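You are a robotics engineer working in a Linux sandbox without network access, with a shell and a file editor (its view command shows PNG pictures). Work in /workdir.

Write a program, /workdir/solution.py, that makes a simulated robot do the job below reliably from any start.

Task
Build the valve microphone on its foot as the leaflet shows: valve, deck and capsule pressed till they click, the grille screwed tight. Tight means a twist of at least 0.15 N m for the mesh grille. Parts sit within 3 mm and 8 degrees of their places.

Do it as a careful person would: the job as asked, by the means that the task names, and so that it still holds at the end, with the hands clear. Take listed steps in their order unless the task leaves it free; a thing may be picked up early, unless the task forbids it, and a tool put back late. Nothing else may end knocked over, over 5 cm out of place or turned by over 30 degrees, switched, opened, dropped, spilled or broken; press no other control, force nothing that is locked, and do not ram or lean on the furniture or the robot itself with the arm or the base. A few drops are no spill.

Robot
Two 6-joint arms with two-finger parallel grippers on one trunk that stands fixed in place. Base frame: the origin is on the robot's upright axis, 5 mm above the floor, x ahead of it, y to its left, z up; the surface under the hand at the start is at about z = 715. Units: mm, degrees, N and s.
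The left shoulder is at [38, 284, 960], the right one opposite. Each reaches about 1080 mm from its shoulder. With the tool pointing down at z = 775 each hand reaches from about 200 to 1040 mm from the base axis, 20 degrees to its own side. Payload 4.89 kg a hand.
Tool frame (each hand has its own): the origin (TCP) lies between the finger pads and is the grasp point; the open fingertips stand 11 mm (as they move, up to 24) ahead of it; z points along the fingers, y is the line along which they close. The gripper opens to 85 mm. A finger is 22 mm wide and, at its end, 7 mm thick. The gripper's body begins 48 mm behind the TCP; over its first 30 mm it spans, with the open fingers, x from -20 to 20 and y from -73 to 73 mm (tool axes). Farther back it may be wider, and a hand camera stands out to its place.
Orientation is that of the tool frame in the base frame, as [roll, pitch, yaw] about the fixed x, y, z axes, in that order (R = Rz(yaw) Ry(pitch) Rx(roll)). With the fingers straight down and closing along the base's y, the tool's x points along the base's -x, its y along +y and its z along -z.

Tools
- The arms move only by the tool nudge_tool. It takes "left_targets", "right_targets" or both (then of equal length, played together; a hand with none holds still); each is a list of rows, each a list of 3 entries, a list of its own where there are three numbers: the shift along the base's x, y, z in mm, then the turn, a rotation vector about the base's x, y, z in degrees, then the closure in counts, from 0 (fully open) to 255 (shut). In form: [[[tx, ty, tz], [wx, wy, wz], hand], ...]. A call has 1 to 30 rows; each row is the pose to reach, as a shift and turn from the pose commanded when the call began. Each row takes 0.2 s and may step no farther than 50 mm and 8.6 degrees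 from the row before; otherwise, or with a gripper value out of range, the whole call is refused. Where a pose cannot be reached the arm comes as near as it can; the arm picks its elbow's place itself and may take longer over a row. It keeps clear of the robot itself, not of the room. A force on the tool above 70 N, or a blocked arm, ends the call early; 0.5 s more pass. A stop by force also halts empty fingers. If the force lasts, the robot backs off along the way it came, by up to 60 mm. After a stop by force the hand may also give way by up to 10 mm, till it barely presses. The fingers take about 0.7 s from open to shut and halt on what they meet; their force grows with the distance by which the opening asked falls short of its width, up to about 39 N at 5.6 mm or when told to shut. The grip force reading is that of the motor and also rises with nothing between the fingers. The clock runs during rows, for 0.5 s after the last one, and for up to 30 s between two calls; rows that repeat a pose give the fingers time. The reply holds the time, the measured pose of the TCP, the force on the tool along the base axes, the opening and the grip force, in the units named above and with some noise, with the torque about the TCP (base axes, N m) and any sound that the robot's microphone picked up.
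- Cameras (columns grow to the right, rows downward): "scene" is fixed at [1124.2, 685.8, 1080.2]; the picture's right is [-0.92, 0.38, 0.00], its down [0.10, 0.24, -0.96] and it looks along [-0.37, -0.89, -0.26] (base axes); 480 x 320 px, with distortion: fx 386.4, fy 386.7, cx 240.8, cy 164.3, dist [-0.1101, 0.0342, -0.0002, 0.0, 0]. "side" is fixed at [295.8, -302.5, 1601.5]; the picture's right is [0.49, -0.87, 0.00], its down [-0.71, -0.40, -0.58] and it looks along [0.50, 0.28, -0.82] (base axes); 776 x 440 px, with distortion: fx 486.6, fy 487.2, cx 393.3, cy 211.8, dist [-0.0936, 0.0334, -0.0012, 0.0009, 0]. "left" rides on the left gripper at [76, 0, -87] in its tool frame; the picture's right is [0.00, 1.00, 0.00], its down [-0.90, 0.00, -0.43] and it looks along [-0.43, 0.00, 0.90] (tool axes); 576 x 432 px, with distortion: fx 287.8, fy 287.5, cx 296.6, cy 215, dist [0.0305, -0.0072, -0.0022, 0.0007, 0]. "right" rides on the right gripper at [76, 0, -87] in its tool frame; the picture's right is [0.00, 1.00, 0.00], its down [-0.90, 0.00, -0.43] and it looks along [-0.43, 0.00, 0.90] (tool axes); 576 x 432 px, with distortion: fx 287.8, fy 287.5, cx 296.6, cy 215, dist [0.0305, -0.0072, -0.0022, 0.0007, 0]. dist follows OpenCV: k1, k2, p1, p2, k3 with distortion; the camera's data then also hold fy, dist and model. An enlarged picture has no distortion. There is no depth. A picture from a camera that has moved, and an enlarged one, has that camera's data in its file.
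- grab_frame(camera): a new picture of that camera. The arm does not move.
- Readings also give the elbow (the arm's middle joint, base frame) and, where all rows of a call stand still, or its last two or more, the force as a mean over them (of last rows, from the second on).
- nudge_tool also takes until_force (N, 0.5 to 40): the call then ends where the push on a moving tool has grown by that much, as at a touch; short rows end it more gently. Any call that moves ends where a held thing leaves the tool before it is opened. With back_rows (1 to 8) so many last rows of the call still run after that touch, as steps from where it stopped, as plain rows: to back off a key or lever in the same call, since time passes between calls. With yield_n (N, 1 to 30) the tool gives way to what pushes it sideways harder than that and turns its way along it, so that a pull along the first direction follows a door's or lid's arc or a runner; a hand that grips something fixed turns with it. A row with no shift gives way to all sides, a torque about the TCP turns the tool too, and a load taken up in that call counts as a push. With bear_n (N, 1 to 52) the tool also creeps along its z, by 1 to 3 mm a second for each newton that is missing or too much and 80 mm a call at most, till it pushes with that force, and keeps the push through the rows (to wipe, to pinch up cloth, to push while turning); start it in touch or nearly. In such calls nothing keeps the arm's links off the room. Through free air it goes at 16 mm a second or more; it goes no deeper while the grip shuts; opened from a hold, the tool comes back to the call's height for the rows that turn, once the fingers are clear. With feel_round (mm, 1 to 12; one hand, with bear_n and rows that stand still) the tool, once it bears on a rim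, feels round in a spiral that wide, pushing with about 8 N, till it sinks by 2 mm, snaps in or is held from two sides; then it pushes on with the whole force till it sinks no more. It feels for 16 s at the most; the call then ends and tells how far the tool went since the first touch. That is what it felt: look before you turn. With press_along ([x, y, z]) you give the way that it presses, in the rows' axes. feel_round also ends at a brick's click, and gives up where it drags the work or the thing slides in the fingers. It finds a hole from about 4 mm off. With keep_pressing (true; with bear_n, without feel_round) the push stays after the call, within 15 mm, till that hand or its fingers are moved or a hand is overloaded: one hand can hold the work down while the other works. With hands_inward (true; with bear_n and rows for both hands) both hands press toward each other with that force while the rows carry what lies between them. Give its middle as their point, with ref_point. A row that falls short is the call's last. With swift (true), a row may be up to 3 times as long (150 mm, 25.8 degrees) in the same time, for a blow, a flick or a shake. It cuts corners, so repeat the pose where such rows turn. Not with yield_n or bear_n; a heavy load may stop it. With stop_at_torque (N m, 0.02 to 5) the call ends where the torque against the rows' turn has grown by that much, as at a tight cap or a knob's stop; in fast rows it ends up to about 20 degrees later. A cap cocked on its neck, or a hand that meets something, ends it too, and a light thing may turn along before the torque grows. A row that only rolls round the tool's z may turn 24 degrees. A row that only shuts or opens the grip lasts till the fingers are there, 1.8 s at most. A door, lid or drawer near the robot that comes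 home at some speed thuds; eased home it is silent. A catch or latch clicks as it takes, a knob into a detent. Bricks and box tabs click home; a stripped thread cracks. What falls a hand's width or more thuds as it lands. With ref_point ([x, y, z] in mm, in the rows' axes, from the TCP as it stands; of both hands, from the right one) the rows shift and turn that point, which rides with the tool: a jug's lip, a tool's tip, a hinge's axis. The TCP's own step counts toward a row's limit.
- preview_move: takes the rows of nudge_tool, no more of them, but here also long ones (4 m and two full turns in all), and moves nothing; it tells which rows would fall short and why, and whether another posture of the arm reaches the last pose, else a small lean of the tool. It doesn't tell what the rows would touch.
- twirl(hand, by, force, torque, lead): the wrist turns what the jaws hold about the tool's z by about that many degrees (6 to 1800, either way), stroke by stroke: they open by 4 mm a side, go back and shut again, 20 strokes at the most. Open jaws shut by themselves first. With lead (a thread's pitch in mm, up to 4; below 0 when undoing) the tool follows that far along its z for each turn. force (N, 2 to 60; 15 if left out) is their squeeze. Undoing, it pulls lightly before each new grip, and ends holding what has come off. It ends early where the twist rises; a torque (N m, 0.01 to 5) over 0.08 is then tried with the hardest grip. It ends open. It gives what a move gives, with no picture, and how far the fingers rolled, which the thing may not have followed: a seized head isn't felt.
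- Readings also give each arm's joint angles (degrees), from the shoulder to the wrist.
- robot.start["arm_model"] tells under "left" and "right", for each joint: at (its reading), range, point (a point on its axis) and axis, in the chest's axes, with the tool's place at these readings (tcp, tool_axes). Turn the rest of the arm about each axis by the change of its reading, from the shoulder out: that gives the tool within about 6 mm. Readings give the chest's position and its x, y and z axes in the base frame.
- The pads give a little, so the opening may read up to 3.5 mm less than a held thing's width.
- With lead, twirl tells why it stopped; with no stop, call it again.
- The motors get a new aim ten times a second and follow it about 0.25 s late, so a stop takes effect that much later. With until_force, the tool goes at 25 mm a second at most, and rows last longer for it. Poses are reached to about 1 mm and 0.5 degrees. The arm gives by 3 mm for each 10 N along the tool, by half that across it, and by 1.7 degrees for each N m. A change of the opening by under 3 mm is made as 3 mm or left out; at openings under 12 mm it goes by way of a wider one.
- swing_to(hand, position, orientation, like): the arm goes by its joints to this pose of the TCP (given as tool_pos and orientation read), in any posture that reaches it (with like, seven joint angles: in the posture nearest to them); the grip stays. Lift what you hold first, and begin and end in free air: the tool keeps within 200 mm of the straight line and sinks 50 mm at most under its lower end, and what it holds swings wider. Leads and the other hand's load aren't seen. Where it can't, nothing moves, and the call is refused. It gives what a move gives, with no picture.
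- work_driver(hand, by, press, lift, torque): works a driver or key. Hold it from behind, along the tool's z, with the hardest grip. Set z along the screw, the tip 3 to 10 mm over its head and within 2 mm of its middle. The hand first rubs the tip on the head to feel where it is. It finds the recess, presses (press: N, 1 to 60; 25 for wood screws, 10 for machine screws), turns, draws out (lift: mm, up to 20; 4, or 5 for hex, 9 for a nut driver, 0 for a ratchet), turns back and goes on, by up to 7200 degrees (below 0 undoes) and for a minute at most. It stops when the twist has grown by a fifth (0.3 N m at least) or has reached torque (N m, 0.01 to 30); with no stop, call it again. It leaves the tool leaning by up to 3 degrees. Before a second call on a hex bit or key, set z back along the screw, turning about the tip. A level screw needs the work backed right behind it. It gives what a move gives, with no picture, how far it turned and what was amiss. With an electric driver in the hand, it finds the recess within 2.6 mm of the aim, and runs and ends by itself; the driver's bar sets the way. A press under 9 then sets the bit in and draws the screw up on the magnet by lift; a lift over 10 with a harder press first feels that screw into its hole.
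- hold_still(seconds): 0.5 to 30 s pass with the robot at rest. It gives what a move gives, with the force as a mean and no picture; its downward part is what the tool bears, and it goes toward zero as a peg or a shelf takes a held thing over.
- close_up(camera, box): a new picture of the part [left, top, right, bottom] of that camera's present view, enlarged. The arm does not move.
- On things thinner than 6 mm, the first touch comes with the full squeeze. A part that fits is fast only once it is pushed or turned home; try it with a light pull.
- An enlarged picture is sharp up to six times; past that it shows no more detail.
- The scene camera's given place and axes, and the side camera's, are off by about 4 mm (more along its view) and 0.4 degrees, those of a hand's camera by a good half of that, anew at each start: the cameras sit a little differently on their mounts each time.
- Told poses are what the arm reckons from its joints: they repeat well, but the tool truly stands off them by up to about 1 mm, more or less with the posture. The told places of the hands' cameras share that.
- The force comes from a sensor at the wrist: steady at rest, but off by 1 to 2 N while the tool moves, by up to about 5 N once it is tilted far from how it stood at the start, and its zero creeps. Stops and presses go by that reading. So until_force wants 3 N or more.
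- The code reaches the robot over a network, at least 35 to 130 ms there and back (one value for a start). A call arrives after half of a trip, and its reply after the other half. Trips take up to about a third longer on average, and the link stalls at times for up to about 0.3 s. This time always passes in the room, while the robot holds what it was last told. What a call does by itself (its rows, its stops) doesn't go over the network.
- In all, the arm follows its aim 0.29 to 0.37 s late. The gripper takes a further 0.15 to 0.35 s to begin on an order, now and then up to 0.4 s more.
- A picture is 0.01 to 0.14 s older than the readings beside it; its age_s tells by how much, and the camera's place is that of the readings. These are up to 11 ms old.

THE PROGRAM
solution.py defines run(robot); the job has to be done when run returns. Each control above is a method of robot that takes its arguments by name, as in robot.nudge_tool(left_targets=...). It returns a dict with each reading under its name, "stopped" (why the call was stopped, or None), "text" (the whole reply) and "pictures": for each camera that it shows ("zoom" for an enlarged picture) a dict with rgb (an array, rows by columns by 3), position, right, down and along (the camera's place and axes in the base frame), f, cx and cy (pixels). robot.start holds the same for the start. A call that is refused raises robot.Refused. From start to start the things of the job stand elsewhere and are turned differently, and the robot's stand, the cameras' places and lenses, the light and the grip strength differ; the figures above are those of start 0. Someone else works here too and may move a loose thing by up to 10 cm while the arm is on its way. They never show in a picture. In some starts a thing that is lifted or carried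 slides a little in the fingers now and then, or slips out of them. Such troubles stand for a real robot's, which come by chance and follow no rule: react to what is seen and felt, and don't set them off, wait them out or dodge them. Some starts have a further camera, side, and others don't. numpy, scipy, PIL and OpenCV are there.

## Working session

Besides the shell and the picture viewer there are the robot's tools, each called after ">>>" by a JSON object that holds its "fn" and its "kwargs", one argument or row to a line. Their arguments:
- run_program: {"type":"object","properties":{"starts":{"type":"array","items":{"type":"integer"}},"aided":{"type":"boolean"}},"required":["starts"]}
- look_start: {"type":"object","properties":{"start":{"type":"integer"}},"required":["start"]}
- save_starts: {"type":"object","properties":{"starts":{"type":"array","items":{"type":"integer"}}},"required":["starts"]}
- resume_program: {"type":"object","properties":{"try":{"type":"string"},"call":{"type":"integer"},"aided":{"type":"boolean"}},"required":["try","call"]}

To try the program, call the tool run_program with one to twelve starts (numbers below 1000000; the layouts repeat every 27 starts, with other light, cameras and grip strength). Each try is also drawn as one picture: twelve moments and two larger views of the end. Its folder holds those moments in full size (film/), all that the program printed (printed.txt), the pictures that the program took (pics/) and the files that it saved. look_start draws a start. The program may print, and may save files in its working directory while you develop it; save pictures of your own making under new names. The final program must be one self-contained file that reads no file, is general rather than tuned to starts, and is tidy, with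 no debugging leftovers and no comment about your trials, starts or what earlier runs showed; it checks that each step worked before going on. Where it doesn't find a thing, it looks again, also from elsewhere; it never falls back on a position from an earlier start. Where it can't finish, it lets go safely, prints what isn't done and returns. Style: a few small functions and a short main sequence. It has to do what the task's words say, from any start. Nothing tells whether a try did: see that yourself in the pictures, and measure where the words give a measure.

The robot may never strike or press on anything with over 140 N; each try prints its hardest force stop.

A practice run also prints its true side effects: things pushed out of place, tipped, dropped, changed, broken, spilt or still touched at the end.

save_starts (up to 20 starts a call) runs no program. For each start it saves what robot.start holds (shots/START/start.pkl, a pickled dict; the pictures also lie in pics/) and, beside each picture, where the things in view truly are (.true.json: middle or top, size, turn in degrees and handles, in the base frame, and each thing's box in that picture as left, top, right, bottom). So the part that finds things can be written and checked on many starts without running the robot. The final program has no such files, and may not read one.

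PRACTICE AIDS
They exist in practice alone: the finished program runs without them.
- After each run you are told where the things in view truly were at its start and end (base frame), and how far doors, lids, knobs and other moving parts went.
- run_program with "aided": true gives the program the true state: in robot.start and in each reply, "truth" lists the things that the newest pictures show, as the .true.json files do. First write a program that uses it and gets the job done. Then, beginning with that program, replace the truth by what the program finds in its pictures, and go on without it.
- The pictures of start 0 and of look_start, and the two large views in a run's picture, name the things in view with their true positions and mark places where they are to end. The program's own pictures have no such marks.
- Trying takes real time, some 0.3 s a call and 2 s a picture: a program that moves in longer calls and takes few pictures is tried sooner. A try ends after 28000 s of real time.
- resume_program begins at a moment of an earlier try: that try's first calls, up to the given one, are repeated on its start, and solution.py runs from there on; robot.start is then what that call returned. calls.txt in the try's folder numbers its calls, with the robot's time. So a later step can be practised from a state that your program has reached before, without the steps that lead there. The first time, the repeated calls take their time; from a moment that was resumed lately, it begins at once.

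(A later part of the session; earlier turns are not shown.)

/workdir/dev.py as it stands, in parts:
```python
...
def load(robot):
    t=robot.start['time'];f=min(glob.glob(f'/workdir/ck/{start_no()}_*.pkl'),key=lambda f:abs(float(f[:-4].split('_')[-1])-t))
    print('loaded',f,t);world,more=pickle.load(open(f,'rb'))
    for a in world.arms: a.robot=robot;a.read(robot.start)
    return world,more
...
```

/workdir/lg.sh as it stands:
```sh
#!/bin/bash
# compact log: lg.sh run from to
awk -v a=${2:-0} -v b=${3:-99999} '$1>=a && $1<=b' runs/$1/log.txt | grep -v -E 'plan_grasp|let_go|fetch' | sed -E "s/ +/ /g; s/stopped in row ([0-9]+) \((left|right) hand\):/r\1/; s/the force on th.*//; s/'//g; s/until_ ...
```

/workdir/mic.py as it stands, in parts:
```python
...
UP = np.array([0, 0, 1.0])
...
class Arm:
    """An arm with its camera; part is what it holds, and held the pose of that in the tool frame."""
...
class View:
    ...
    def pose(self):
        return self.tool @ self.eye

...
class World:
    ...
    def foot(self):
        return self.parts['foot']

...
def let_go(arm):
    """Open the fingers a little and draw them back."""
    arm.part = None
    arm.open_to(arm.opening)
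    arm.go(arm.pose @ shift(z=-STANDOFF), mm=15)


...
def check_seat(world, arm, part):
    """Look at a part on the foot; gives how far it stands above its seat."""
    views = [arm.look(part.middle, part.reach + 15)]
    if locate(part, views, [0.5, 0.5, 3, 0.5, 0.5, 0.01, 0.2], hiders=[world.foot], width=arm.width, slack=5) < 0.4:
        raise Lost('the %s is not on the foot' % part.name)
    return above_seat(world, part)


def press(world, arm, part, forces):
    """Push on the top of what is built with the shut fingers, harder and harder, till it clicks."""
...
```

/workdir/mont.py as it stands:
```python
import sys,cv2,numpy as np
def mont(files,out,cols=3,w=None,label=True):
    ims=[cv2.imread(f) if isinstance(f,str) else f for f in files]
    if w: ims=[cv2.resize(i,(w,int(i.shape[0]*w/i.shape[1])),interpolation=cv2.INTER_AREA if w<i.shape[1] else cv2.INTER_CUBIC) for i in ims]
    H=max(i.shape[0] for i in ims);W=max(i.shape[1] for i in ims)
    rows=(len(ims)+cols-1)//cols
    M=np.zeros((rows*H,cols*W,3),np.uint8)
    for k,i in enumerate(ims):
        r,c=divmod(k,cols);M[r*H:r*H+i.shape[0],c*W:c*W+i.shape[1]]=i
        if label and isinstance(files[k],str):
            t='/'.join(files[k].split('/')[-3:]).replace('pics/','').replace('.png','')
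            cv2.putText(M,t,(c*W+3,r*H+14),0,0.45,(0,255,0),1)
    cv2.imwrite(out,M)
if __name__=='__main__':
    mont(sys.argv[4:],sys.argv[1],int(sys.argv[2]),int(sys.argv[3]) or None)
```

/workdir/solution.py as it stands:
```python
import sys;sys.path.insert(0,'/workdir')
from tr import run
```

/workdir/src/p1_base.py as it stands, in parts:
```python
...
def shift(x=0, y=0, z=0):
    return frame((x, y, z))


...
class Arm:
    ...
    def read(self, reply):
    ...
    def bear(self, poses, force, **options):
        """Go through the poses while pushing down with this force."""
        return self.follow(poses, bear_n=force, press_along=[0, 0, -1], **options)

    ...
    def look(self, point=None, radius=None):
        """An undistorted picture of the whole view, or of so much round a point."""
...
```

>>> {"fn": "run_program", "kwargs": {
  "starts": [5,0,2,8]
}}

```text
start 5: the program ran to its end; ended at 2476 s after 1713 calls; force stops 0; side effects: none; picture: runs/029_start5/film.png
truly, at the start (base frame, mm): transformer can middle [925.0, 124.0, 736.0], turned -77.0 degrees; round circuit card middle [1081.0, 325.0, 728.0], turned -33.0 degrees; trim ring middle [660.0, 278.0, 718.0], turned 33.0 degrees; body tube middle [783.0, 117.0, 765.0], turned -102.0 degrees; foam windscreen middle [876.0, 98.0, 750.0], turned -136.0 degrees; miniature valve middle [940.0, 305.0, 747.0], turned -136.0 degrees; capsule deck middle [821.0, 336.0, 729.0], turned -111.0 degrees; microphone capsule middle [1020.0, 452.0, 723.0], turned -102.0 degrees; mesh grille middle [605.0, 71.0, 738.0], turned 111.0 degrees; yellow duster middle [761.0, -122.0, 731.0], its own corners [[695.0, -188.0, 714.0], [760.0, -104.0, 714.0], [877.0, -102.0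, 714.0], [749.0, -225.0, 715.0]], 30% lying open; coiled lead middle [858.0, -320.0, 1124.0], turned -46.0 degrees
truly, at the end (base frame, mm): transformer can middle [870.0, 237.0, 784.0], turned -89.0 degrees; round circuit card middle [870.0, 238.0, 801.0], turned 19.0 degrees; trim ring middle [871.0, 237.0, 772.0], turned 117.0 degrees; body tube middle [870.0, 239.0, 817.0], turned 134.0 degrees; foam windscreen middle [876.0, 97.0, 750.0], turned -136.0 degrees; miniature valve middle [870.0, 238.0, 819.0], turned -99.0 degrees; capsule deck middle [868.0, 241.0, 862.0], turned -1.0 degrees; microphone capsule middle [867.0, 244.0, 872.0], turned 28.0 degrees; mesh grille middle [866.0, 248.0, 887.0], turned -143.0 degrees
Mishap: the grille does not get tight
Mishap: the grille is not where it was
Mishap: the grille cannot be gripped where it seems to be
Mishap: the grille is nowhere to be seen
Mishap: the grille is nowhere to be seen
Mishap: the grille is nowhere to be seen
Mishap: the grille is nowhere to be seen
Mishap: the grille is nowhere to be seen
Stopped, because the grille is nowhere to be seen. Not built in: grille, foam.
built 7 t 2476.2 real 3681 tube@327 gril@355

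start 0: the program ran to its end; ended at 762 s after 430 calls; force stops 0; side effects: none; picture: runs/029_start0/film.png
truly, at the start (base frame, mm): transformer can middle [974.0, 111.0, 727.0], turned -136.0 degrees; round circuit card middle [714.0, 28.0, 723.0], turned -38.0 degrees; trim ring middle [582.0, -246.0, 721.0], turned 54.0 degrees; body tube middle [667.0, -282.0, 760.0], turned 162.0 degrees; foam windscreen middle [829.0, -211.0, 755.0], turned -53.0 degrees; miniature valve middle [884.0, 16.0, 751.0], turned -134.0 degrees; capsule deck middle [877.0, 109.0, 736.0], turned 45.0 degrees; microphone capsule middle [996.0, 10.0, 737.0], turned 98.0 degrees; mesh grille middle [641.0, -57.0, 747.0], turned 158.0 degrees; coiled lead middle [828.0, -610.0, 1125.0], turned -44.0 degrees; yellow duster middle [724.0, -417.0, 733.0], its own corners [[660.0, -485.0, 716.0], [721.0, -399.0, 716.0], [838.0, -393.0, 716.0], [715.0, -520.0, 716.0]], 30% lying open; microphone foot middle [813.0, -59.0, 799.0], turned -134.0 degrees
truly, at the end (base frame, mm): transformer can middle [813.0, -60.0, 792.0], turned -33.0 degrees; round circuit card middle [692.0, -160.0, 734.0], turned 88.0 degrees; trim ring middle [582.0, -246.0, 721.0], turned 54.0 degrees; body tube middle [667.0, -282.0, 760.0], turned 162.0 degrees; foam windscreen middle [829.0, -211.0, 755.0], turned -53.0 degrees; miniature valve middle [692.0, -160.0, 760.0], turned -30.0 degrees; capsule deck middle [877.0, 109.0, 736.0], turned 45.0 degrees; microphone capsule middle [996.0, 9.0, 737.0], turned 98.0 degrees; mesh grille middle [641.0, -57.0, 747.0], turned 157.0 degrees
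Mishap: the valve does not go into its place
Mishap: stopped in row 2 (left hand): the force on the tool changed by as much as was asked; the commanded pose now lies on the row's line, as far along as the tool got
Mishap: stopped in row 2 (left hand): the force on the tool changed by as much as was asked; the commanded pose now lies on the row's line, as far along as the tool got
Mishap: stopped in row 2 (left hand): the force on the tool changed by as much as was asked; the commanded pose now lies on the row's line, as far along as the tool got
Mishap: stopped in row 2 (left hand): the force on the tool changed by as much as was asked; the commanded pose now lies on the row's line, as far along as the tool got
Mishap: stopped in row 2 (left hand): the force on the tool changed by as much as was asked; the commanded pose now lies on the row's line, as far along as the tool got
Mishap: stopped in row 1 (left hand): the force on the tool changed by as much as was asked; the commanded pose now lies on the row's line, as far along as the tool got
Mishap: stopped in row 2 (left hand): the force on the tool changed by as much as was asked; the commanded pose now lies on the row's line, as far along as the tool got
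Stopped, because stopped in row 2 (left hand): the force on the tool changed by as much as was asked; the commanded pose now lies on the row's line, as far along as the tool got. Not built in: valve, deck, capsule, ring, tube, grille, foam.
built 2 t 762.1 real 827 card@158 valv@185

start 2: the program ran to its end; ended at 1383 s after 879 calls; force stops 0; side effects: none; picture: runs/029_start2/film.png
truly, at the start (base frame, mm): transformer can middle [950.0, 403.0, 727.0], turned 88.0 degrees; round circuit card middle [825.0, 444.0, 731.0], turned 58.0 degrees; trim ring middle [659.0, 118.0, 733.0], turned 88.0 degrees; body tube middle [797.0, -22.0, 757.0], turned -81.0 degrees; foam windscreen middle [869.0, 133.0, 754.0], turned -94.0 degrees; miniature valve middle [773.0, 329.0, 750.0], turned -94.0 degrees; capsule deck middle [636.0, 278.0, 725.0], turned -41.0 degrees; microphone capsule middle [954.0, 306.0, 726.0], turned -149.0 degrees; mesh grille middle [713.0, -22.0, 741.0], turned -88.0 degrees; microphone foot middle [767.0, 225.0, 792.0], turned -94.0 degrees; capsule holder middle [876.0, 323.0, 734.0], turned -94.0 degrees; microphone job board middle [792.0, 223.0, 723.0], turned -94.0 degrees
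truly, at the end (base frame, mm): transformer can middle [747.0, 85.0, 739.0], turned 89.0 degrees; round circuit card middle [825.0, 444.0, 731.0], turned 59.0 degrees; trim ring middle [658.0, 118.0, 732.0], turned 88.0 degrees; body tube middle [797.0, -22.0, 757.0], turned -81.0 degrees; foam windscreen middle [869.0, 133.0, 754.0], turned -94.0 degrees; miniature valve middle [773.0, 329.0, 750.0], turned -94.0 degrees; capsule deck middle [636.0, 278.0, 725.0], turned -41.0 degrees; microphone capsule middle [954.0, 306.0, 726.0], turned -149.0 degrees; mesh grille middle [713.0, -22.0, 741.0], turned -88.0 degrees
Mishap: the can cannot be gripped where it seems to be
Mishap: the can cannot be gripped where it seems to be
Mishap: the can cannot be gripped where it seems to be
Mishap: the can cannot be gripped where it seems to be
Mishap: the can cannot be gripped where it seems to be
Mishap: the can cannot be gripped where it seems to be
Mishap: the can cannot be gripped where it seems to be
Mishap: the can cannot be gripped where it seems to be
Stopped, because the can cannot be gripped where it seems to be. Not built in: can, card, valve, deck, capsule, ring, tube, grille, foam.
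built 0 t 1383.1 real 1309 can@127

start 8: the program ran to its end; ended at 807 s after 481 calls; force stops 0; side effects: none; picture: runs/029_start8/film.png
truly, at the start (base frame, mm): transformer can middle [865.0, -214.0, 725.0], turned -35.0 degrees; round circuit card middle [914.0, 26.0, 733.0], turned -69.0 degrees; trim ring middle [521.0, -26.0, 719.0], turned -4.0 degrees; body tube middle [565.0, -302.0, 736.0], turned 140.0 degrees; foam windscreen middle [669.0, -200.0, 751.0], turned -168.0 degrees; miniature valve middle [807.0, 16.0, 748.0], turned -131.0 degrees; capsule deck middle [968.0, -19.0, 735.0], turned 9.0 degrees; microphone capsule middle [866.0, 144.0, 723.0], turned 89.0 degrees; mesh grille middle [454.0, -116.0, 738.0], turned 112.0 degrees; coiled lead middle [776.0, -618.0, 1124.0], turned -41.0 degrees; yellow duster middle [663.0, -429.0, 732.0], its own corners [[602.0, -501.0, 715.0], [660.0, -411.0, 715.0], [776.0, -400.0, 715.0], [659.0, -533.0, 715.0]], 30% lying open; microphone foot middle [735.0, -67.0, 789.0], turned -131.0 degrees
truly, at the end (base frame, mm): transformer can middle [733.0, -67.0, 784.0], turned 46.0 degrees; round circuit card middle [615.0, 35.0, 721.0], turned 57.0 degrees; trim ring middle [521.0, -26.0, 719.0], turned -4.0 degrees; body tube middle [565.0, -302.0, 736.0], turned 140.0 degrees; foam windscreen middle [669.0, -200.0, 751.0], turned -168.0 degrees; miniature valve middle [614.0, 34.0, 744.0], turned -56.0 degrees; capsule deck middle [968.0, -19.0, 735.0], turned 9.0 degrees; microphone capsule middle [866.0, 144.0, 723.0], turned 89.0 degrees; mesh grille middle [454.0, -116.0, 738.0], turned 112.0 degrees
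Mishap: stopped in row 2 (left hand): the force on the tool changed by as much as was asked; the commanded pose now lies on the row's line, as far along as the tool got
Mishap: stopped in row 2 (left hand): the force on the tool changed by as much as was asked; the commanded pose now lies on the row's line, as far along as the tool got
Mishap: stopped in row 1 (left hand): the force on the tool changed by as much as was asked; the commanded pose now lies on the row's line, as far along as the tool got
Mishap: stopped in row 2 (left hand): the force on the tool changed by as much as was asked; the commanded pose now lies on the row's line, as far along as the tool got
Mishap: the valve is not where it was
Mishap: the valve is not where it was
Mishap: the valve is not where it was
Mishap: stopped in row 2 (left hand): the force on the tool changed by as much as was asked; the commanded pose now lies on the row's line, as far along as the tool got
Stopped, because stopped in row 2 (left hand): the force on the tool changed by as much as was asked; the commanded pose now lies on the row's line, as far along as the tool got. Not built in: valve, deck, capsule, ring, tube, grille, foam.
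built 2 t 807.5 real 887 card@157 valv@186
```

```bash
cd /workdir && W=135 ./lg.sh 029_start0 140 240 | grep -v -E "examine|= grip|insert|fit.* pick" | awk '!(/check_hold/ && (++n%2==0))'
```

```text
 143 200.9 fit#10 check_hold can 1 0.95 [0.52 0.01 -0.1] [0.28 -0.48 0.] sw 0.19
 143 200.9 lower left
 147 211.9 fit#12 check_hold can 1 0.94 [0.8 -0.05 -0.55] [-0.13 -0.5 -0.] sw -0.64
 148 211.9 fit#14 check_foot foot 1 0.81 [-0.25 0.2 0.1] [0. 0. 0.51] sw 0.00
 150 216.7 fit#15 check_hold can 1 0.93 [0.82 -0.06 -0.53] [-0.22 -0.53 -0.] sw -0.60
 151 216.7 fit#17 check_foot foot 1 0.89 [0.47 0.09 -0.13] [0. 0.01 -0.39] sw 0.00
 153 219.8 > l {uf: 4} [808.6,-62.9,820.8] F [0.2,-2.5,2.1] M [0.2,0.16,0.24] w 22.2 r7 
 153 219.8 = 1.00
 155 222.7 check_seat left can
 156 222.7 fit#18 check_seat can 1 0.92 [0.11 -0.03 -1.34] [0.31 0.27 -0.] sw 0.26
 156 222.7 = 0.28
 156 222.7 check_seat left can
 157 222.7 fit#19 check_seat can 1 0.92 [0.02 -0.06 -0.03] [0.02 -0.03 -0.] sw 0.27
 157 222.7 = 0.31
 158 224.1 CHECKPOINT card real 237
 158 224.1 ===== card
 163 236.2 fit#23 keyed card 2 0.89 [0.01 -0.01 -0.01] [-0.08 -0. -0.64] sw -0.19
 163 236.2 pick left card grip(tilt 15 cost 10)
 171 252.2 fit#27 check_hold card 1 0.85 [0.03 0.06 -0.06] [0.17 -0.22 0.33] sw -0.34
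 171 252.2 lower left
 174 257.6 fit#29 check_hold card 1 0.81 [0.02 0.08 -0.05] [0.31 -0.2 -0.29] sw -0.31
 175 257.6 fit#31 check_foot foot 1 0.80 [-0.59 -0.46 0.03] [-0. -0. 0.05] sw 0.00
 177 258.9 fit#32 check_hold card 1 0.81 [0.03 0.07 -0.06] [0.28 -0.23 -0.53] sw -0.35
 178 258.9 fit#34 check_foot foot 1 0.79 [-0.06 0.18 0.] [-0. -0. 0.03] sw 0.00
 180 266.7 > l {uf: 4} [813.1,-59.1,834.3] F [0.0,0.1,1.6] M [0.0,0.07,0.03] w 25.4 r30 the force on t
 180 266.7 = 1.00
 182 269.4 check_seat left card
 183 269.4 fit#35 check_seat card 1 0.91 [-0.1 0.28 -0.35] [0.21 -0.04 0.] sw -0.24
 183 269.4 = 0.23
 183 269.4 check_seat left card
 184 269.4 fit#36 check_seat card 1 0.90 [-0.01 0.08 -0.16] [0.04 -0.03 0.] sw -0.25
 184 269.4 = 0.40
 185 270.8 CHECKPOINT valve real 278
 185 270.8 ===== valve
 191 284.6 pick left valve grip(tilt 15 cost 11)
 199 299.4 fit#42 check_hold valve 1 0.67 [0.22 -0. 0.01] [-0.93 0.22 0.] sw -0.46
 199 299.4 lower left
 202 304.2 fit#44 check_hold valve 1 0.81 [0.21 -0.04 0.02] [-0.77 0.12 0.] sw -0.44
 203 304.2 fit#46 check_foot foot 1 0.79 [0.38 0.03 0.01] [-0. -0. -0.13] sw -0.00
 205 307.6 fit#47 check_hold valve 1 0.66 [0.19 -0.01 0.04] [-0.83 0.14 0.] sw -0.38
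 206 307.6 fit#49 check_foot foot 1 0.78 [-0.14 0.13 -0.27] [-0. -0. -0.04] sw -0.00
 208 310.5 > l {uf: 4} [812.5,-60.3,861.4] F [0.0,-0.6,2.5] M [0.07,0.01,0.01] w 19.1 r5 
 209 312.1 > l {uf: 9} [812.6,-59.9,860.6] F [0.1,-0.5,3.1] M [0.07,0.07,0.02] w 19.1 r5 
 210 313.6 > l {uf: 9} [812.4,-60.1,860.4] F [0.4,-0.4,2.8] M [0.09,0.07,0.03] w 19.1 r4 
 211 330.9 > l {bear_n: 9,feel_round: 1.5} [812.4,-58.9,859.5] F [0.8,-1.7,7.5] M [0.04,0.02,-0.01] w 19.1 
 212 332.3 > l {uf: 9} [812.8,-59.1,860.1] F [0.2,-0.5,3.0] M [0.12,0.03,0.02] w 19.1 r4 
 213 340.5 > l {bear_n: 9,feel_round: 3} [815.2,-60.1,860.9] F [-1.5,0.1,4.2] M [0.12,0.1,0.01] w 19.1 r3 it sank and bears again,or is
 214 342.0 > l {uf: 9} [814.5,-60.2,860.6] F [-0.6,-0.2,3.2] M [0.13,0.07,0.01] w 19.1 r4 
 215 345.6 = 0.00
 215 345.6 lower left
 218 348.0 fit#50 check_hold valve 1 0.83 [0.19 -0.05 0.05] [-0.2 0.12 0.] sw -0.34
 219 348.0 fit#52 check_foot foot 1 0.78 [0.32 -0.26 0.1] [-0. -0. -0.1] sw -0.00
 221 351.4 fit#53 check_hold valve 1 0.65 [0.16 -0.01 0.07] [-0.4 0.17 0.] sw -0.27
 222 351.4 fit#55 check_foot foot 1 0.76 [-0.06 0.1 -0.32] [-0. 0. -0.3] sw -0.00
 224 354.3 > l {uf: 4} [812.8,-59.3,861.4] F [0.2,-0.4,1.7] M [0.06,0.08,0.02] w 19.1 r5 
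 225 355.9 > l {uf: 9} [812.8,-59.9,860.6] F [0.4,-0.6,3.3] M [0.13,0.13,0.04] w 19.1 r5 
 226 357.3 > l {uf: 9} [812.5,-59.9,860.3] F [0.4,-0.6,3.4] M [0.11,0.09,0.03] w 19.1 r4 
 227 374.4 > l {bear_n: 9,feel_round: 1.5} [812.7,-60.3,859.4] F [-0.6,1.5,8.6] M [0.29,0.09,0.01] w 19.1 
 228 375.9 > l {uf: 9} [812.5,-60.3,859.9] F [0.0,0.7,4.6] M [0.15,0.13,0.02] w 19.1 r4 
 229 392.7 > l {bear_n: 9,feel_round: 3} [813.9,-60.0,858.4] F [-1.0,0.2,8.3] M [0.19,0.12,0.04] w 19.1 
 230 394.3 > l {uf: 9} [813.9,-60.2,856.9] F [-0.3,-1.0,0.3] M [0.14,0.11,0.04] w 19.1 r5 
 231 398.1 = 0.00
 231 398.1 lower left
 234 400.4 fit#56 check_hold valve 1 0.70 [0.64 -0.03 0.9] [0.11 0.49 -0.] sw -0.25
 235 400.4 fit#58 check_foot foot 1 0.54 [0.31 -0.67 -0.34] [-0. -0. 0.44] sw -0.00
 237 403.9 fit#59 check_hold valve 1 0.54 [0.68 0.09 0.86] [0.06 0.58 0.] sw -0.39
 238 403.9 fit#61 check_foot foot 1 0.64 [-0.13 0.11 -0.08] [-0. -0. -0.09] sw -0.00
 240 406.9 > l {uf: 4} [812.1,-60.4,856.4] F [1.0,-0.3,1.6] M [0.14,0.01,0.04] w 19.1 r6 
```

```bash
cd /workdir && W=135 ./lg.sh 029_start0 186 199 | grep fit; W=135 ./lg.sh 029_start8 186 235 | grep -v -E "= grip|insert" | awk '!(/check_hold/ && (++n%2==0))';  python3 mont.py v/a.png 4 330 runs/029_start0/dbg/0{37,38,41,42,47,49,55,58}_*
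```

```text
 191 284.6 fit#38 examine valve 2 0.78 [-0.26 0.04 0.01] [-0.04 -0.75 0.] sw 0.13
 194 291.0 fit#39 pick valve 1 0.85 [0.2 0.03 -0.1] [-0.25 -0.01 0.] sw 0.05
 194 291.0 fit#41 pick valve 3 0.77 [0.11 0.04 0.01] [-0.06 -0.04 0.] sw -0.03
 199 299.4 fit#42 check_hold valve 1 0.67 [0.22 -0. 0.01] [-0.93 0.22 0.] sw -0.46
 199 299.4 fit#43 check_hold valve 1 0.67 [0.54 0.01 -0.27] [-0.97 0.23 0.] sw -0.16
 186 270.2 CHECKPOINT valve real 299
 186 270.2 ===== valve
 186 270.2 examine left valve
 191 280.7 fit#38 examine valve 2 0.77 [-0.12 -0.54 1.5] [-0.19 0.05 -0.] sw -0.18
 191 280.7 pick left valve grip(tilt 0 cost 6)
 194 287.9 fit#39 pick valve 1 0.74 [-0.14 0.11 -0.23] [0.04 0.11 -0.] sw -0.34
 194 287.9 fit#41 pick valve 3 0.70 [-0.05 0.08 -0.11] [-0.04 0.04 0.] sw -0.34
 199 296.7 fit#42 check_hold valve 1 0.60 [-0.3 0. -0.76] [-0.06 0.76 0.] sw -1.01
 199 296.7 lower left
 202 301.1 fit#44 check_hold valve 1 0.69 [-0.48 0.01 -0.38] [-0.06 0.08 -0.] sw -0.17
 203 301.1 fit#46 check_foot foot 1 0.70 [0.12 0.23 0.31] [0. 0. 0.16] sw 0.00
 205 304.3 fit#47 check_hold valve 1 0.64 [-0.5 0.02 -0.39] [-0.01 0.17 -0.] sw -0.18
 206 304.3 fit#49 check_foot foot 1 0.66 [0.06 -0.05 0.09] [0. 0. -0.14] sw 0.00
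 208 307.0 > l {uf: 4} [735.5,-66.9,847.4] F [-0.3,0.4,1.4] M [0.02,-0.05,0.02] w 16.7 r5 
 209 308.7 > l {uf: 9} [735.7,-67.0,844.7] F [-0.1,0.0,-0.4] M [0.01,-0.02,0.02] w 16.7 r5 
 210 310.1 > l {uf: 9} [735.8,-67.2,843.7] F [-0.4,-0.1,1.1] M [0.04,0.03,0.02] w 16.7 r5 
 211 327.4 > l {bear_n: 9,feel_round: 1.5} [734.4,-67.3,842.8] F [2.2,-1.0,8.8] M [-0.04,-0.09,0.01] w 16.7 
 212 328.9 > l {uf: 9} [734.1,-67.0,842.5] F [2.0,-0.8,1.4] M [0.02,-0.06,0.0] w 16.7 r5 
 213 346.2 > l {bear_n: 9,feel_round: 3} [735.5,-65.5,842.8] F [1.2,-2.7,6.4] M [-0.14,-0.06,-0.02] w 16.7 
 214 347.6 > l {uf: 9} [735.8,-65.3,842.6] F [-0.5,-1.7,1.7] M [-0.03,-0.01,-0.01] w 16.7 r4 
 215 351.2 = 0.00
 215 351.2 lower left
 218 353.6 fit#50 check_hold valve 1 0.56 [-0.68 0.01 -0.31] [0.07 0.61 -0.] sw 0.19
 219 353.6 fit#52 check_foot foot 1 0.28 [-3.21 -3.23 0.28] [-0. -0. 0.19] sw 0.00
 220 356.4 seek_foot left
 234 392.2 fit#54 seek_foot foot 3 0.50 [-0.3 -0.94 0.18] [-0. -0. -0.] sw -0.00
 234 392.2 fit#56 seek_foot foot 3 0.49 [-0.01 -0.03 -0.05] [-0. -0. -0.01] sw -0.00
 234 392.2 = 0.00
 234 392.2 lower left
```

View /workdir/v/a.png

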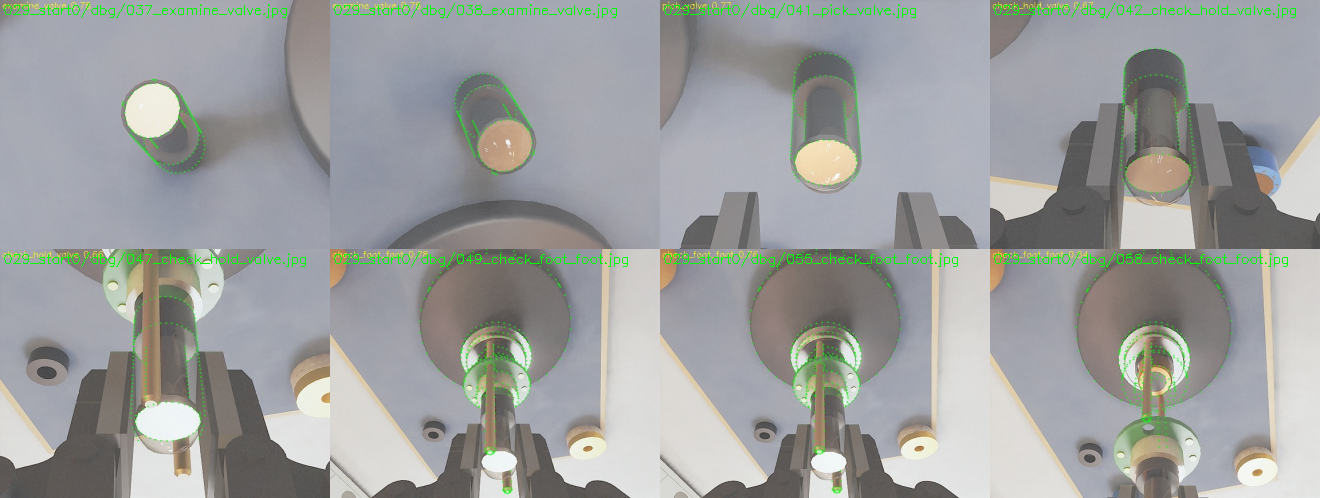

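```bash
cd /workdir && cat > ex4.py <<'EOF'
from dev import *
def run(robot):
    robot.start['pictures']=pickle.load(open('/workdir/shots/1/start.pkl','rb'))['pictures']
    arm=Arm(robot,'left');arm.closure=255;z0=arm.pose[2,3]
    for f in (3,6,9,12,15,18,22,26,30):
        r=arm.bear([arm.pose]*8,f);print(f,'%.1f'%(arm.pose[2,3]-z0),arm.force,arm.torque,arm.clicks_owed,r['stopped'])
        cv2.imwrite('f%02d.png'%f,arm.look(arm.pose[:3,3]-UP*40,30).rgb[...,::-1])
EOF
echo "import sys;sys.path.insert(0,'/workdir')
from ex4 import run" > solution.py; W=150 ./lg.sh 029_start5 186 450 | grep -v -E "= grip|insert|examine|fit.* pick|lower|check_seat left|CHECKP" | awk '!(/check_hold/ && (++n%2==0))' | head -120
```

```text
 188 271.2 pick left valve grip(tilt 0 cost 6)
 196 285.0 fit#42 check_hold valve 1 0.64 [-0.03 -0.18 -0.39] [-1.36 0.44 -0.] sw -0.85
 199 289.4 fit#44 check_hold valve 1 0.71 [-0.11 -0.2 -0.19] [-1.29 0.09 0.] sw -0.43
 200 289.4 fit#46 check_foot foot 1 0.75 [-0.05 0.21 0.01] [-0. -0. -0.29] sw 0.00
 202 292.7 fit#47 check_hold valve 1 0.65 [-0.18 -0.18 -0.18] [-1.13 0.24 0.] sw -0.31
 203 292.7 fit#49 check_foot foot 1 0.70 [0.05 -0.02 -0.15] [-0. -0. 0.03] sw -0.00
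 205 296.0 > l {uf: 4} [865.5,231.4,841.1] F [0.9,0.0,0.8] M [-0.01,0.12,0.01] w 17.1 r7 
 205 296.0 = 1.00
 208 298.8 fit#50 check_seat valve 1 0.87 [-0.43 -0.31 0.52] [-0. -0.23 0.] sw -0.24
 208 298.8 = 1.05
 208 298.8 press left valve
 212 307.8 > l {bear_n: 12} [866.0,230.5,864.9] F [0.3,0.2,10.8] M [-0.01,0.07,0.03] w 0.0 
 213 310.5 > l {bear_n: 20} [866.0,230.4,864.9] F [-0.8,0.7,19.4] M [-0.01,0.17,0.01] w 0.0 
 214 313.2 > l {bear_n: 28} [866.5,230.4,864.8] F [-0.4,0.6,27.5] M [0.0,0.11,0.0] w 0.0 
 215 315.9 > l {bear_n: 36} [867.3,230.6,864.2] F [0.8,-0.5,35.9] M [-0.07,0.07,-0.02] w 0.0 
 216 318.6 > heard: snap l {bear_n: 44} [866.5,230.6,863.5] F [-3.0,0.2,42.6] M [0.0,0.11,0.03] w 0.0 
 219 322.2 fit#51 check_seat valve 1 0.85 [0.13 -0.01 -1.11] [-0.11 -0.07 0.] sw -0.26
 219 322.2 = 0.07
 220 323.4 ===== deck
 225 332.6 pick left deck grip(tilt 0 cost 6)
 233 349.8 fit#59 check_hold deck 1 0.83 [-0.08 -0.08 -0.21] [0.12 -0.32 0.] sw -0.09
 233 349.8 show_underside left
 236 357.6 fit#61 show_underside deck 1 0.65 [-0.23 -0.98 0.09] [-0.07 1.36 0.] sw 0.07
 236 357.6 fit#62 keyed deck 1 0.85 [0.03 -0.1 -0.17] [0.11 0.14 2.28] sw 0.07
 240 366.8 fit#63 check_hold deck 1 0.80 [-0.08 -0.06 -0.27] [-0. -0.24 0.] sw -0.17
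 241 366.8 fit#65 check_foot foot 1 0.66 [0.18 0.45 -0.19] [-0. 0. 0.19] sw -0.00
 243 368.2 fit#66 check_hold deck 1 0.83 [-0.09 -0.06 -0.27] [-0.01 -0.24 0.] sw -0.16
 244 368.2 fit#68 check_foot foot 1 0.64 [0.27 -0.37 -0.3] [-0. 0. 0.27] sw -0.00
 246 371.1 > l {uf: 4} [865.7,231.1,876.0] F [0.2,1.0,0.9] M [-0.13,0.04,0.01] w 38.1 r6 
 246 371.1 = 1.00
 249 373.9 fit#69 check_seat deck 1 0.96 [0.17 0.37 0.22] [-0.24 -0.02 -0.] sw 0.12
 249 373.9 = 1.17
 249 373.9 press left deck
 252 380.2 > l {uf: 4} [865.2,231.8,890.7] F [0.4,0.9,0.1] M [-0.15,0.1,0.0] w 0.0 r14 the force on t
 253 382.9 > heard: snap l {bear_n: 12} [865.2,231.9,889.5] F [-2.2,0.4,11.8] M [0.03,0.12,0.02] w 0.0 
 256 386.1 fit#70 check_seat deck 1 0.94 [-0.58 -0.07 -1.17] [0.02 -0.1 0.] sw 0.12
 256 386.1 = 0.00
 257 387.4 ===== capsule
 263 400.1 pick left capsule grip(tilt 15 cost 11)
 271 415.0 fit#76 check_hold capsule 1 0.80 [0.22 -0.04 0.16] [0.12 -0.26 0.] sw -0.35
 274 419.2 fit#78 check_hold capsule 1 0.77 [0.2 -0.04 0.15] [0.14 -0.01 -0.] sw -0.33
 275 419.2 fit#80 check_foot foot 1 0.79 [0.12 0.14 -0.63] [-0. -0. 0.17] sw -0.00
 277 420.6 fit#81 check_hold capsule 1 0.77 [0.18 -0.05 0.15] [0.07 -0.05 0.] sw -0.30
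 278 420.6 fit#83 check_foot foot 1 0.77 [-0.03 -0.21 -0.73] [-0. -0. -0.08] sw -0.00
 280 423.1 > l {uf: 4} [863.8,231.1,898.7] F [0.0,0.9,0.1] M [-0.06,0.04,-0.03] w 28.5 r4 
 281 424.9 > l {uf: 9} [863.6,231.5,893.9] F [0.1,0.3,0.3] M [-0.05,0.0,-0.01] w 28.5 r6 
 281 424.9 = 1.00
 284 427.7 fit#84 check_seat capsule 1 0.90 [-0.11 0.15 0.07] [0.28 -0.19 0.] sw -0.10
 284 427.7 = 0.77
 284 427.7 press left capsule
 287 434.1 > l {uf: 4} [865.7,231.5,902.4] F [0.8,0.7,0.7] M [-0.12,0.13,0.0] w 0.0 r14 the force on t
 288 436.8 > l {bear_n: 12} [865.9,231.5,902.2] F [-1.6,0.9,12.6] M [-0.07,0.2,0.01] w 0.0 
 289 439.5 > l {bear_n: 20} [866.0,231.6,902.1] F [-3.1,-0.7,19.4] M [-0.09,0.22,0.0] w 0.0 
 290 442.2 > l {bear_n: 28} [865.8,231.6,902.0] F [-1.5,-0.3,27.3] M [-0.09,0.23,0.0] w 0.0 
 291 444.9 > heard: snap l {bear_n: 36} [865.7,231.2,900.9] F [-3.2,1.6,36.3] M [-0.03,0.32,0.0] w 0.0 
 294 448.1 fit#85 check_seat capsule 1 0.86 [0.04 0.09 -1.17] [0.01 0.13 -0.] sw -0.11
 294 448.1 = 0.41
 295 449.3 ===== ring
 300 458.1 pick left ring grip(tilt -137 cost 19)
 309 478.0 fit#91 check_hold ring 1 0.83 [-0.19 -0.01 -0.29] [-0.07 -0. -0.] sw -0.31
 312 483.8 fit#93 check_hold ring 1 0.90 [-0.24 -0.03 -0.24] [-0.08 0.01 -0.] sw -0.45
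 313 483.8 fit#95 check_foot foot 1 0.74 [1.18 -0.32 -1.3] [-0. -0. 0.77] sw -0.00
 315 485.7 fit#96 check_hold ring 1 0.82 [-0.25 -0.03 -0.23] [-0.09 0.02 -0.] sw -0.48
 316 485.7 fit#98 check_foot foot 1 0.79 [-0.11 0.01 -1.17] [-0. -0. -0.11] sw -0.00
 318 488.3 > l {uf: 4} [859.6,232.4,889.5] F [0.7,-0.1,0.0] M [-0.05,-0.03,-0.06] w 46.5 r4 
 319 489.7 > l {uf: 9} [859.4,232.4,889.4] F [0.6,0.3,-0.1] M [-0.08,-0.1,-0.09] w 46.5 r4 
 320 491.1 > l {uf: 9} [859.6,232.6,888.9] F [0.0,0.5,-0.4] M [-0.09,-0.1,-0.06] w 46.5 r4 
 321 501.2 > l {bear_n: 9,feel_round: 1.5} [858.5,232.1,808.6] F [0.6,-0.1,-0.7] M [-0.03,-0.07,-0.02] w 46.5 
 322 503.9 > l {uf: 9} [858.4,232.6,791.8] F [0.5,0.5,0.5] M [-0.11,-0.12,-0.07] w 46.5 r11 the force on t
 322 503.9 = 1.00
 325 506.7 fit#99 check_seat ring 1 0.90 [-0.1 0.01 -0.62] [-0.46 0.35 -0.] sw 0.03
 325 506.7 = 0.79
 326 506.7 fit#100 check_seat ring 1 0.91 [-0.03 -0.01 -0.1] [-0.01 -0. 0.] sw 0.04
 326 506.7 = 0.69
 327 508.1 ===== tube
 332 518.5 pick left tube grip(tilt 0 cost 8)
 340 535.4 fit#106 check_hold tube 1 0.85 [-0.08 -0.11 -0.18] [0.01 0.07 0.] sw -0.32
 343 540.0 fit#108 check_hold tube 1 0.82 [-0.1 -0.12 -0.19] [0.01 0.08 0.] sw -0.30
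 344 540.0 fit#110 check_foot foot 1 0.70 [-0.96 0.1 0.09] [-0. 0. -1.53] sw 0.00
 346 541.9 fit#111 check_hold tube 1 0.80 [-0.07 -0.12 -0.18] [0.01 0.04 0.] sw -0.33
 347 541.9 fit#113 check_foot foot 1 0.72 [-0.05 0.15 0.21] [-0. -0. -0.94] sw 0.00
 350 552.4 > l {uf: 4} [865.3,231.6,848.1] F [0.8,0.3,0.4] M [-0.06,0.1,0.0] w 45.6 r9 
 350 552.4 = 1.00
 353 555.4 fit#114 check_seat tube 1 0.88 [0.06 0.01 0.15] [-0.03 0.03 0.] sw -0.15
 353 555.4 = 0.08
 354 555.4 fit#115 check_seat tube 1 0.87 [-0.04 0.01 -0.05] [0. 0.01 0.] sw -0.15
 354 555.4 = 0.13
 355 556.8 ===== grille
 360 566.9 pick left grille grip(tilt -164 cost 10)
 368 582.4 fit#121 check_hold grille 1 0.58 [0.36 -0.11 0.16] [-0.03 -0.03 -0.] sw 0.15
 368 582.4 set_down left
 370 590.5 > l {uf: 4} [687.9,267.9,742.9] F [3.3,-1.3,-2.1] M [-0.12,0.26,-0.43] w 45.9 r16 the force on t
 377 603.1 pick left grille grip(tilt 45 cost 25)
 386 622.9 fit#128 check_hold grille 1 0.57 [-0.45 -0.25 -0.12] [-0.51 -0.09 -0.] sw 4.40
 389 629.5 fit#130 check_hold grille 1 0.57 [-0.45 -0.11 -0.19] [-0.37 0.25 0.] sw 4.39
 390 629.5 fit#132 check_foot foot 1 0.71 [0.15 0.25 -0.97] [-0. -0. -0.03] sw -0.00
 392 631.5 fit#133 check_hold grille 1 0.61 [-0.44 -0.12 -0.19] [-0.31 0.24 0.] sw 4.36
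 393 631.5 fit#135 check_foot foot 1 0.75 [-0.08 -0.14 -0.33] [-0. -0. 0.03] sw -0.00
 395 634.2 > l {uf: 4} [853.6,231.7,900.8] F [4.2,-0.6,-0.3] M [-0.01,-0.2,-0.01] w 45.3 r5 
 396 635.6 > l {uf: 9} [853.6,231.7,900.8] F [1.5,-0.3,0.4] M [-0.04,-0.14,-0.04] w 45.3 r4 
 397 637.0 > l {uf: 9} [853.6,231.8,900.8] F [1.4,-0.2,0.7] M [-0.01,-0.19,-0.01] w 45.3 r4 
 398 654.3 > l {bear_n: 9,feel_round: 1.5} [853.7,231.3,900.7] F [-0.5,3.1,6.7] M [-0.04,-0.23,-0.04] w 45.3 
 399 655.8 > l {uf: 9} [853.5,231.2,900.7] F [1.0,0.3,0.1] M [-0.08,-0.16,-0.07] w 45.3 r4 
 400 673.1 > heard: pop l {bear_n: 9,feel_round: 3} [859.3,232.2,896.3] F [-5.5,-7.8,8.3] M [-0.31,-0.06,-0.11] w 44.7 
 401 674.6 > l {uf: 9} [859.1,231.8,896.0] F [-1.0,0.1,3.0] M [0.0,-0.08,-0.06] w 44.7 r5 
 401 674.6 = 1.00
 402 676.3 > heard: snap l {} [859.0,231.8,895.9] F [0.5,0.1,-0.2] M [-0.03,-0.05,-0.08] w 57.6 
 404 677.8 fit#136 check_seat grille 1 0.74 [-0.5 0.06 -0.88] [-0.03 -0.42 0.] sw 3.49
 404 677.8 screw left grille
 409 698.8 > heard: pop l {bear_n: 3,stop_at_torque: 0.08} [870.1,236.7,900.1] F [-3.4,8.5,2.5] M [0.28,0.23,0.0] w 45.3 
 413 711.6 > l {bear_n: 3,stop_at_torque: 0.08} [868.9,228.2,898.8] F [1.8,1.6,0.2] M [0.01,0.19,-0.04] w 45.9 r7 the torque grew by the amount asked;
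 417 718.2 > l {bear_n: 9} [872.6,232.7,897.7] F [8.6,8.3,9.6] M [0.18,-0.12,-0.08] w 45.6 
 418 719.5 > l {bear_n: 9} [871.7,231.6,897.9] F [9.3,8.7,9.7] M [0.28,-0.2,-0.1] w 45.6 
 419 720.8 > l {bear_n: 9} [870.7,230.7,898.1] F [9.8,6.7,10.5] M [0.21,-0.14,-0.1] w 45.6 
 420 722.1 > l {bear_n: 9} [871.1,231.1,897.8] F [9.2,5.1,8.5] M [0.01,-0.01,-0.07] w 45.6 
 421 723.4 > l {bear_n: 9} [871.2,230.8,897.5] F [10.1,4.8,8.5] M [0.04,-0.09,-0.05] w 45.6 
 422 724.7 > l {bear_n: 9} [870.9,230.4,897.4] F [9.3,4.3,8.8] M [0.15,-0.23,-0.06] w 45.6 
 423 726.0 > l {bear_n: 9} [870.7,230.5,897.3] F [7.7,2.3,9.3] M [0.06,-0.04,-0.02] w 45.6 
 424 727.3 > l {bear_n: 9} [870.7,230.8,897.1] F [6.4,0.2,8.8] M [-0.17,0.07,0.0] w 45.6 
 425 728.6 > l {bear_n: 9} [870.1,230.3,897.2] F [3.3,-2.1,10.1] M [-0.1,0.29,0.01] w 45.6 
```

>>> {"fn": "resume_program", "kwargs": {
  "try": "029_start0",
  "call": 208
}}

```text
start 0: the program ran to its end; ended at 332 s after 18 calls; force stops 0; side effects: vm valve is still touched; picture: runs/030_start0/film.png
truly, at the start (base frame, mm): transformer can middle [974.0, 111.0, 727.0], turned -136.0 degrees; round circuit card middle [714.0, 28.0, 723.0], turned -38.0 degrees; trim ring middle [582.0, -246.0, 721.0], turned 54.0 degrees; body tube middle [667.0, -282.0, 760.0], turned 162.0 degrees; foam windscreen middle [829.0, -211.0, 755.0], turned -53.0 degrees; miniature valve middle [884.0, 16.0, 751.0], turned -134.0 degrees; capsule deck middle [877.0, 109.0, 736.0], turned 45.0 degrees; microphone capsule middle [996.0, 10.0, 737.0], turned 98.0 degrees; mesh grille middle [641.0, -57.0, 747.0], turned 158.0 degrees; coiled lead middle [828.0, -610.0, 1125.0], turned -44.0 degrees; yellow duster middle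 [724.0, -417.0, 733.0], its own corners [[660.0, -485.0, 716.0], [721.0, -399.0, 716.0], [838.0, -393.0, 716.0], [715.0, -520.0, 716.0]], 30% lying open; microphone foot middle [813.0, -59.0, 799.0], turned -134.0 degrees
truly, at the end (base frame, mm): transformer can middle [814.0, -59.0, 792.0], turned -32.0 degrees; round circuit card middle [814.0, -60.0, 811.0], turned 46.0 degrees; trim ring middle [582.0, -246.0, 721.0], turned 54.0 degrees; body tube middle [667.0, -282.0, 760.0], turned 162.0 degrees; foam windscreen middle [829.0, -211.0, 755.0], turned -53.0 degrees; miniature valve middle [814.0, -60.0, 836.0], turned -74.0 degrees; capsule deck middle [877.0, 109.0, 736.0], turned 45.0 degrees; microphone capsule middle [996.0, 10.0, 737.0], turned 98.0 degrees; mesh grille middle [641.0, -57.0, 747.0], turned 158.0 degrees; microphone foot middle [813.0, -59.0, 799.0], turned -134.0 degrees; microphone job board middle [832.0, -77.0, 721.0], turned -134.0 degrees; capsule holder middle [958.0, -54.0, 732.0], turned -134.0 degrees; microphone leaflet middle [1106.0, -273.0, 848.0], turned -137.0 degrees; yellow duster middle [724.0, -417.0, 733.0], its own corners [[660.0, -485.0, 716.0], [721.0, -399.0, 716.0], [838.0, -393.0, 716.0], [715.0, -520.0, 716.0]], 30% lying open
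3 -0.1 [-0.1 -0.5  3.1] [0.11 0.01 0.02] 0 None
6 -0.9 [-0.3 -0.2  6.2] [0.09 0.   0.02] 0 None
9 -1.3 [-0.5 -0.2  9.3] [0.17 0.04 0.02] 0 None
12 -1.9 [ 0.3 -0.3 12.1] [0.12 0.02 0.02] 0 None
15 -2.8 [-0.1  0.3 15.3] [ 0.15 -0.03  0.01] 0 None
18 -4.5 [ 0.   0.2 16.8] [0.15 0.04 0.02] 0 None
22 -4.8 [-0.6 -0.1 21.7] [0.1  0.09 0.03] 0 None
26 -5.4 [-1.6  1.8 26.5] [0.19 0.11 0.03] 0 None
30 -5.7 [-2.4  0.8 29.7] [0.18 0.14 0.02] 0 None
```

```bash
cd /workdir && cat > ex4.py <<'EOF'
from dev import *
def run(robot):
    w,_=pickle.load(open('/workdir/ck/0_270.8.pkl','rb'))
    for a in w.arms: a.robot=robot;a.read(robot.start)
    arm=w.builder;arm.closure=255;arm.opening=30;v=w.parts['valve'];v.pose=w.foot.pose@shift(z=84*w.size);print(w.size,w.foot.pose[:3,3])
    let_go(arm);print('free',check_seat(w,arm,v),(inv(w.foot.pose)@v.pose)[:3,2:].T)
    cv2.imwrite('a.png',arm.look(v.pose[:3,3],20).rgb[...,::-1])
    b=arm.bear;arm.clicks_owed=1
    def bear(p,f):
        r=b(p,f);print(f,arm.pose[:3,3],arm.force,arm.clicks_owed);return r
    arm.bear=bear
    press(w,arm,v,(3,6,9,12,15,20,25,30,36,44,52));print(check_seat(w,arm,v))
    cv2.imwrite('b.png',arm.look(v.pose[:3,3]+UP*10,20).rgb[...,::-1])
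EOF
```

```text
(no output)
```

>>> {"fn": "resume_program", "kwargs": {
  "try": "029_start0",
  "call": 208
}}

```text
start 0: the program ran to its end; ended at 354 s after 22 calls; force stops 0; side effects: none; picture: runs/031_start0/film.png
truly, at the start (base frame, mm): transformer can middle [974.0, 111.0, 727.0], turned -136.0 degrees; round circuit card middle [714.0, 28.0, 723.0], turned -38.0 degrees; trim ring middle [582.0, -246.0, 721.0], turned 54.0 degrees; body tube middle [667.0, -282.0, 760.0], turned 162.0 degrees; foam windscreen middle [829.0, -211.0, 755.0], turned -53.0 degrees; miniature valve middle [884.0, 16.0, 751.0], turned -134.0 degrees; capsule deck middle [877.0, 109.0, 736.0], turned 45.0 degrees; microphone capsule middle [996.0, 10.0, 737.0], turned 98.0 degrees; mesh grille middle [641.0, -57.0, 747.0], turned 158.0 degrees; coiled lead middle [828.0, -610.0, 1125.0], turned -44.0 degrees; yellow duster middle [724.0, -417.0, 733.0], its own corners [[660.0, -485.0, 716.0], [721.0, -399.0, 716.0], [838.0, -393.0, 716.0], [715.0, -520.0, 716.0]], 30% lying open; microphone foot middle [813.0, -59.0, 799.0], turned -134.0 degrees
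truly, at the end (base frame, mm): transformer can middle [813.0, -58.0, 792.0], turned -32.0 degrees; round circuit card middle [814.0, -59.0, 812.0], turned 47.0 degrees; trim ring middle [582.0, -246.0, 721.0], turned 54.0 degrees; body tube middle [667.0, -282.0, 760.0], turned 162.0 degrees; foam windscreen middle [829.0, -211.0, 755.0], turned -53.0 degrees; miniature valve middle [815.0, -59.0, 836.0], turned -74.0 degrees; capsule deck middle [877.0, 109.0, 736.0], turned 45.0 degrees; microphone capsule middle [996.0, 10.0, 737.0], turned 98.0 degrees; mesh grille middle [641.0, -57.0, 747.0], turned 157.0 degrees; microphone foot middle [813.0, -59.0, 799.0], turned -134.0 degrees; microphone job board middle [831.0, -77.0, 721.0], turned -134.0 degrees; capsule holder middle [958.0, -54.0, 732.0], turned -134.0 degrees; microphone leaflet middle [1106.0, -273.0, 848.0], turned -137.0 degrees; yellow duster middle [724.0, -417.0, 733.0], its own corners [[660.0, -485.0, 716.0], [721.0, -399.0, 716.0], [838.0, -393.0, 716.0], [715.0, -520.0, 716.0]], 30% lying open
1.0722871121378992 [813.56 -58.15 726.59]
free 9.770879283003591 [[ 0.   -0.    1.  ]
 [-0.7  -0.33 90.73]]
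3 [812.1 -56.6 888.9] [0.4 0.5 2.8] 1
6 [812.4 -56.7 888.3] [0.4 0.9 5.8] 1
9 [812.5 -56.8 887.5] [0.2 0.5 8.6] 1
12 [811.9 -57.6 886.9] [ 0.4  1.  11.8] 1
15 [812.5 -57.1 886. ] [ 0.5  0.7 14.8] 1
20 [812.4 -57.7 883.8] [ 1.   1.2 20. ] 1
25 [813.4 -57.5 883.2] [ 1.6  0.5 24.4] 1
30 [813.7 -57.3 882.8] [ 2.3  1.1 29.7] 1
36 [814.2 -57.2 882.5] [ 0.8  0.7 36.2] 1
44 [814.8 -57.8 881.6] [ 1.6  0.6 43.4] 1
52 [815.7 -58.3 881.5] [ 0.6  1.4 52.5] 1
4.923363759959738
```

```bash
cd /workdir && python3 mont.py v/a.png 3 450 runs/031_start0/[ab].png runs/030_start0/f30.png runs/029_start0/dbg/036* runs/029_start8/dbg/036* runs/029_start5/dbg/036*
```

```text
(no output)
```

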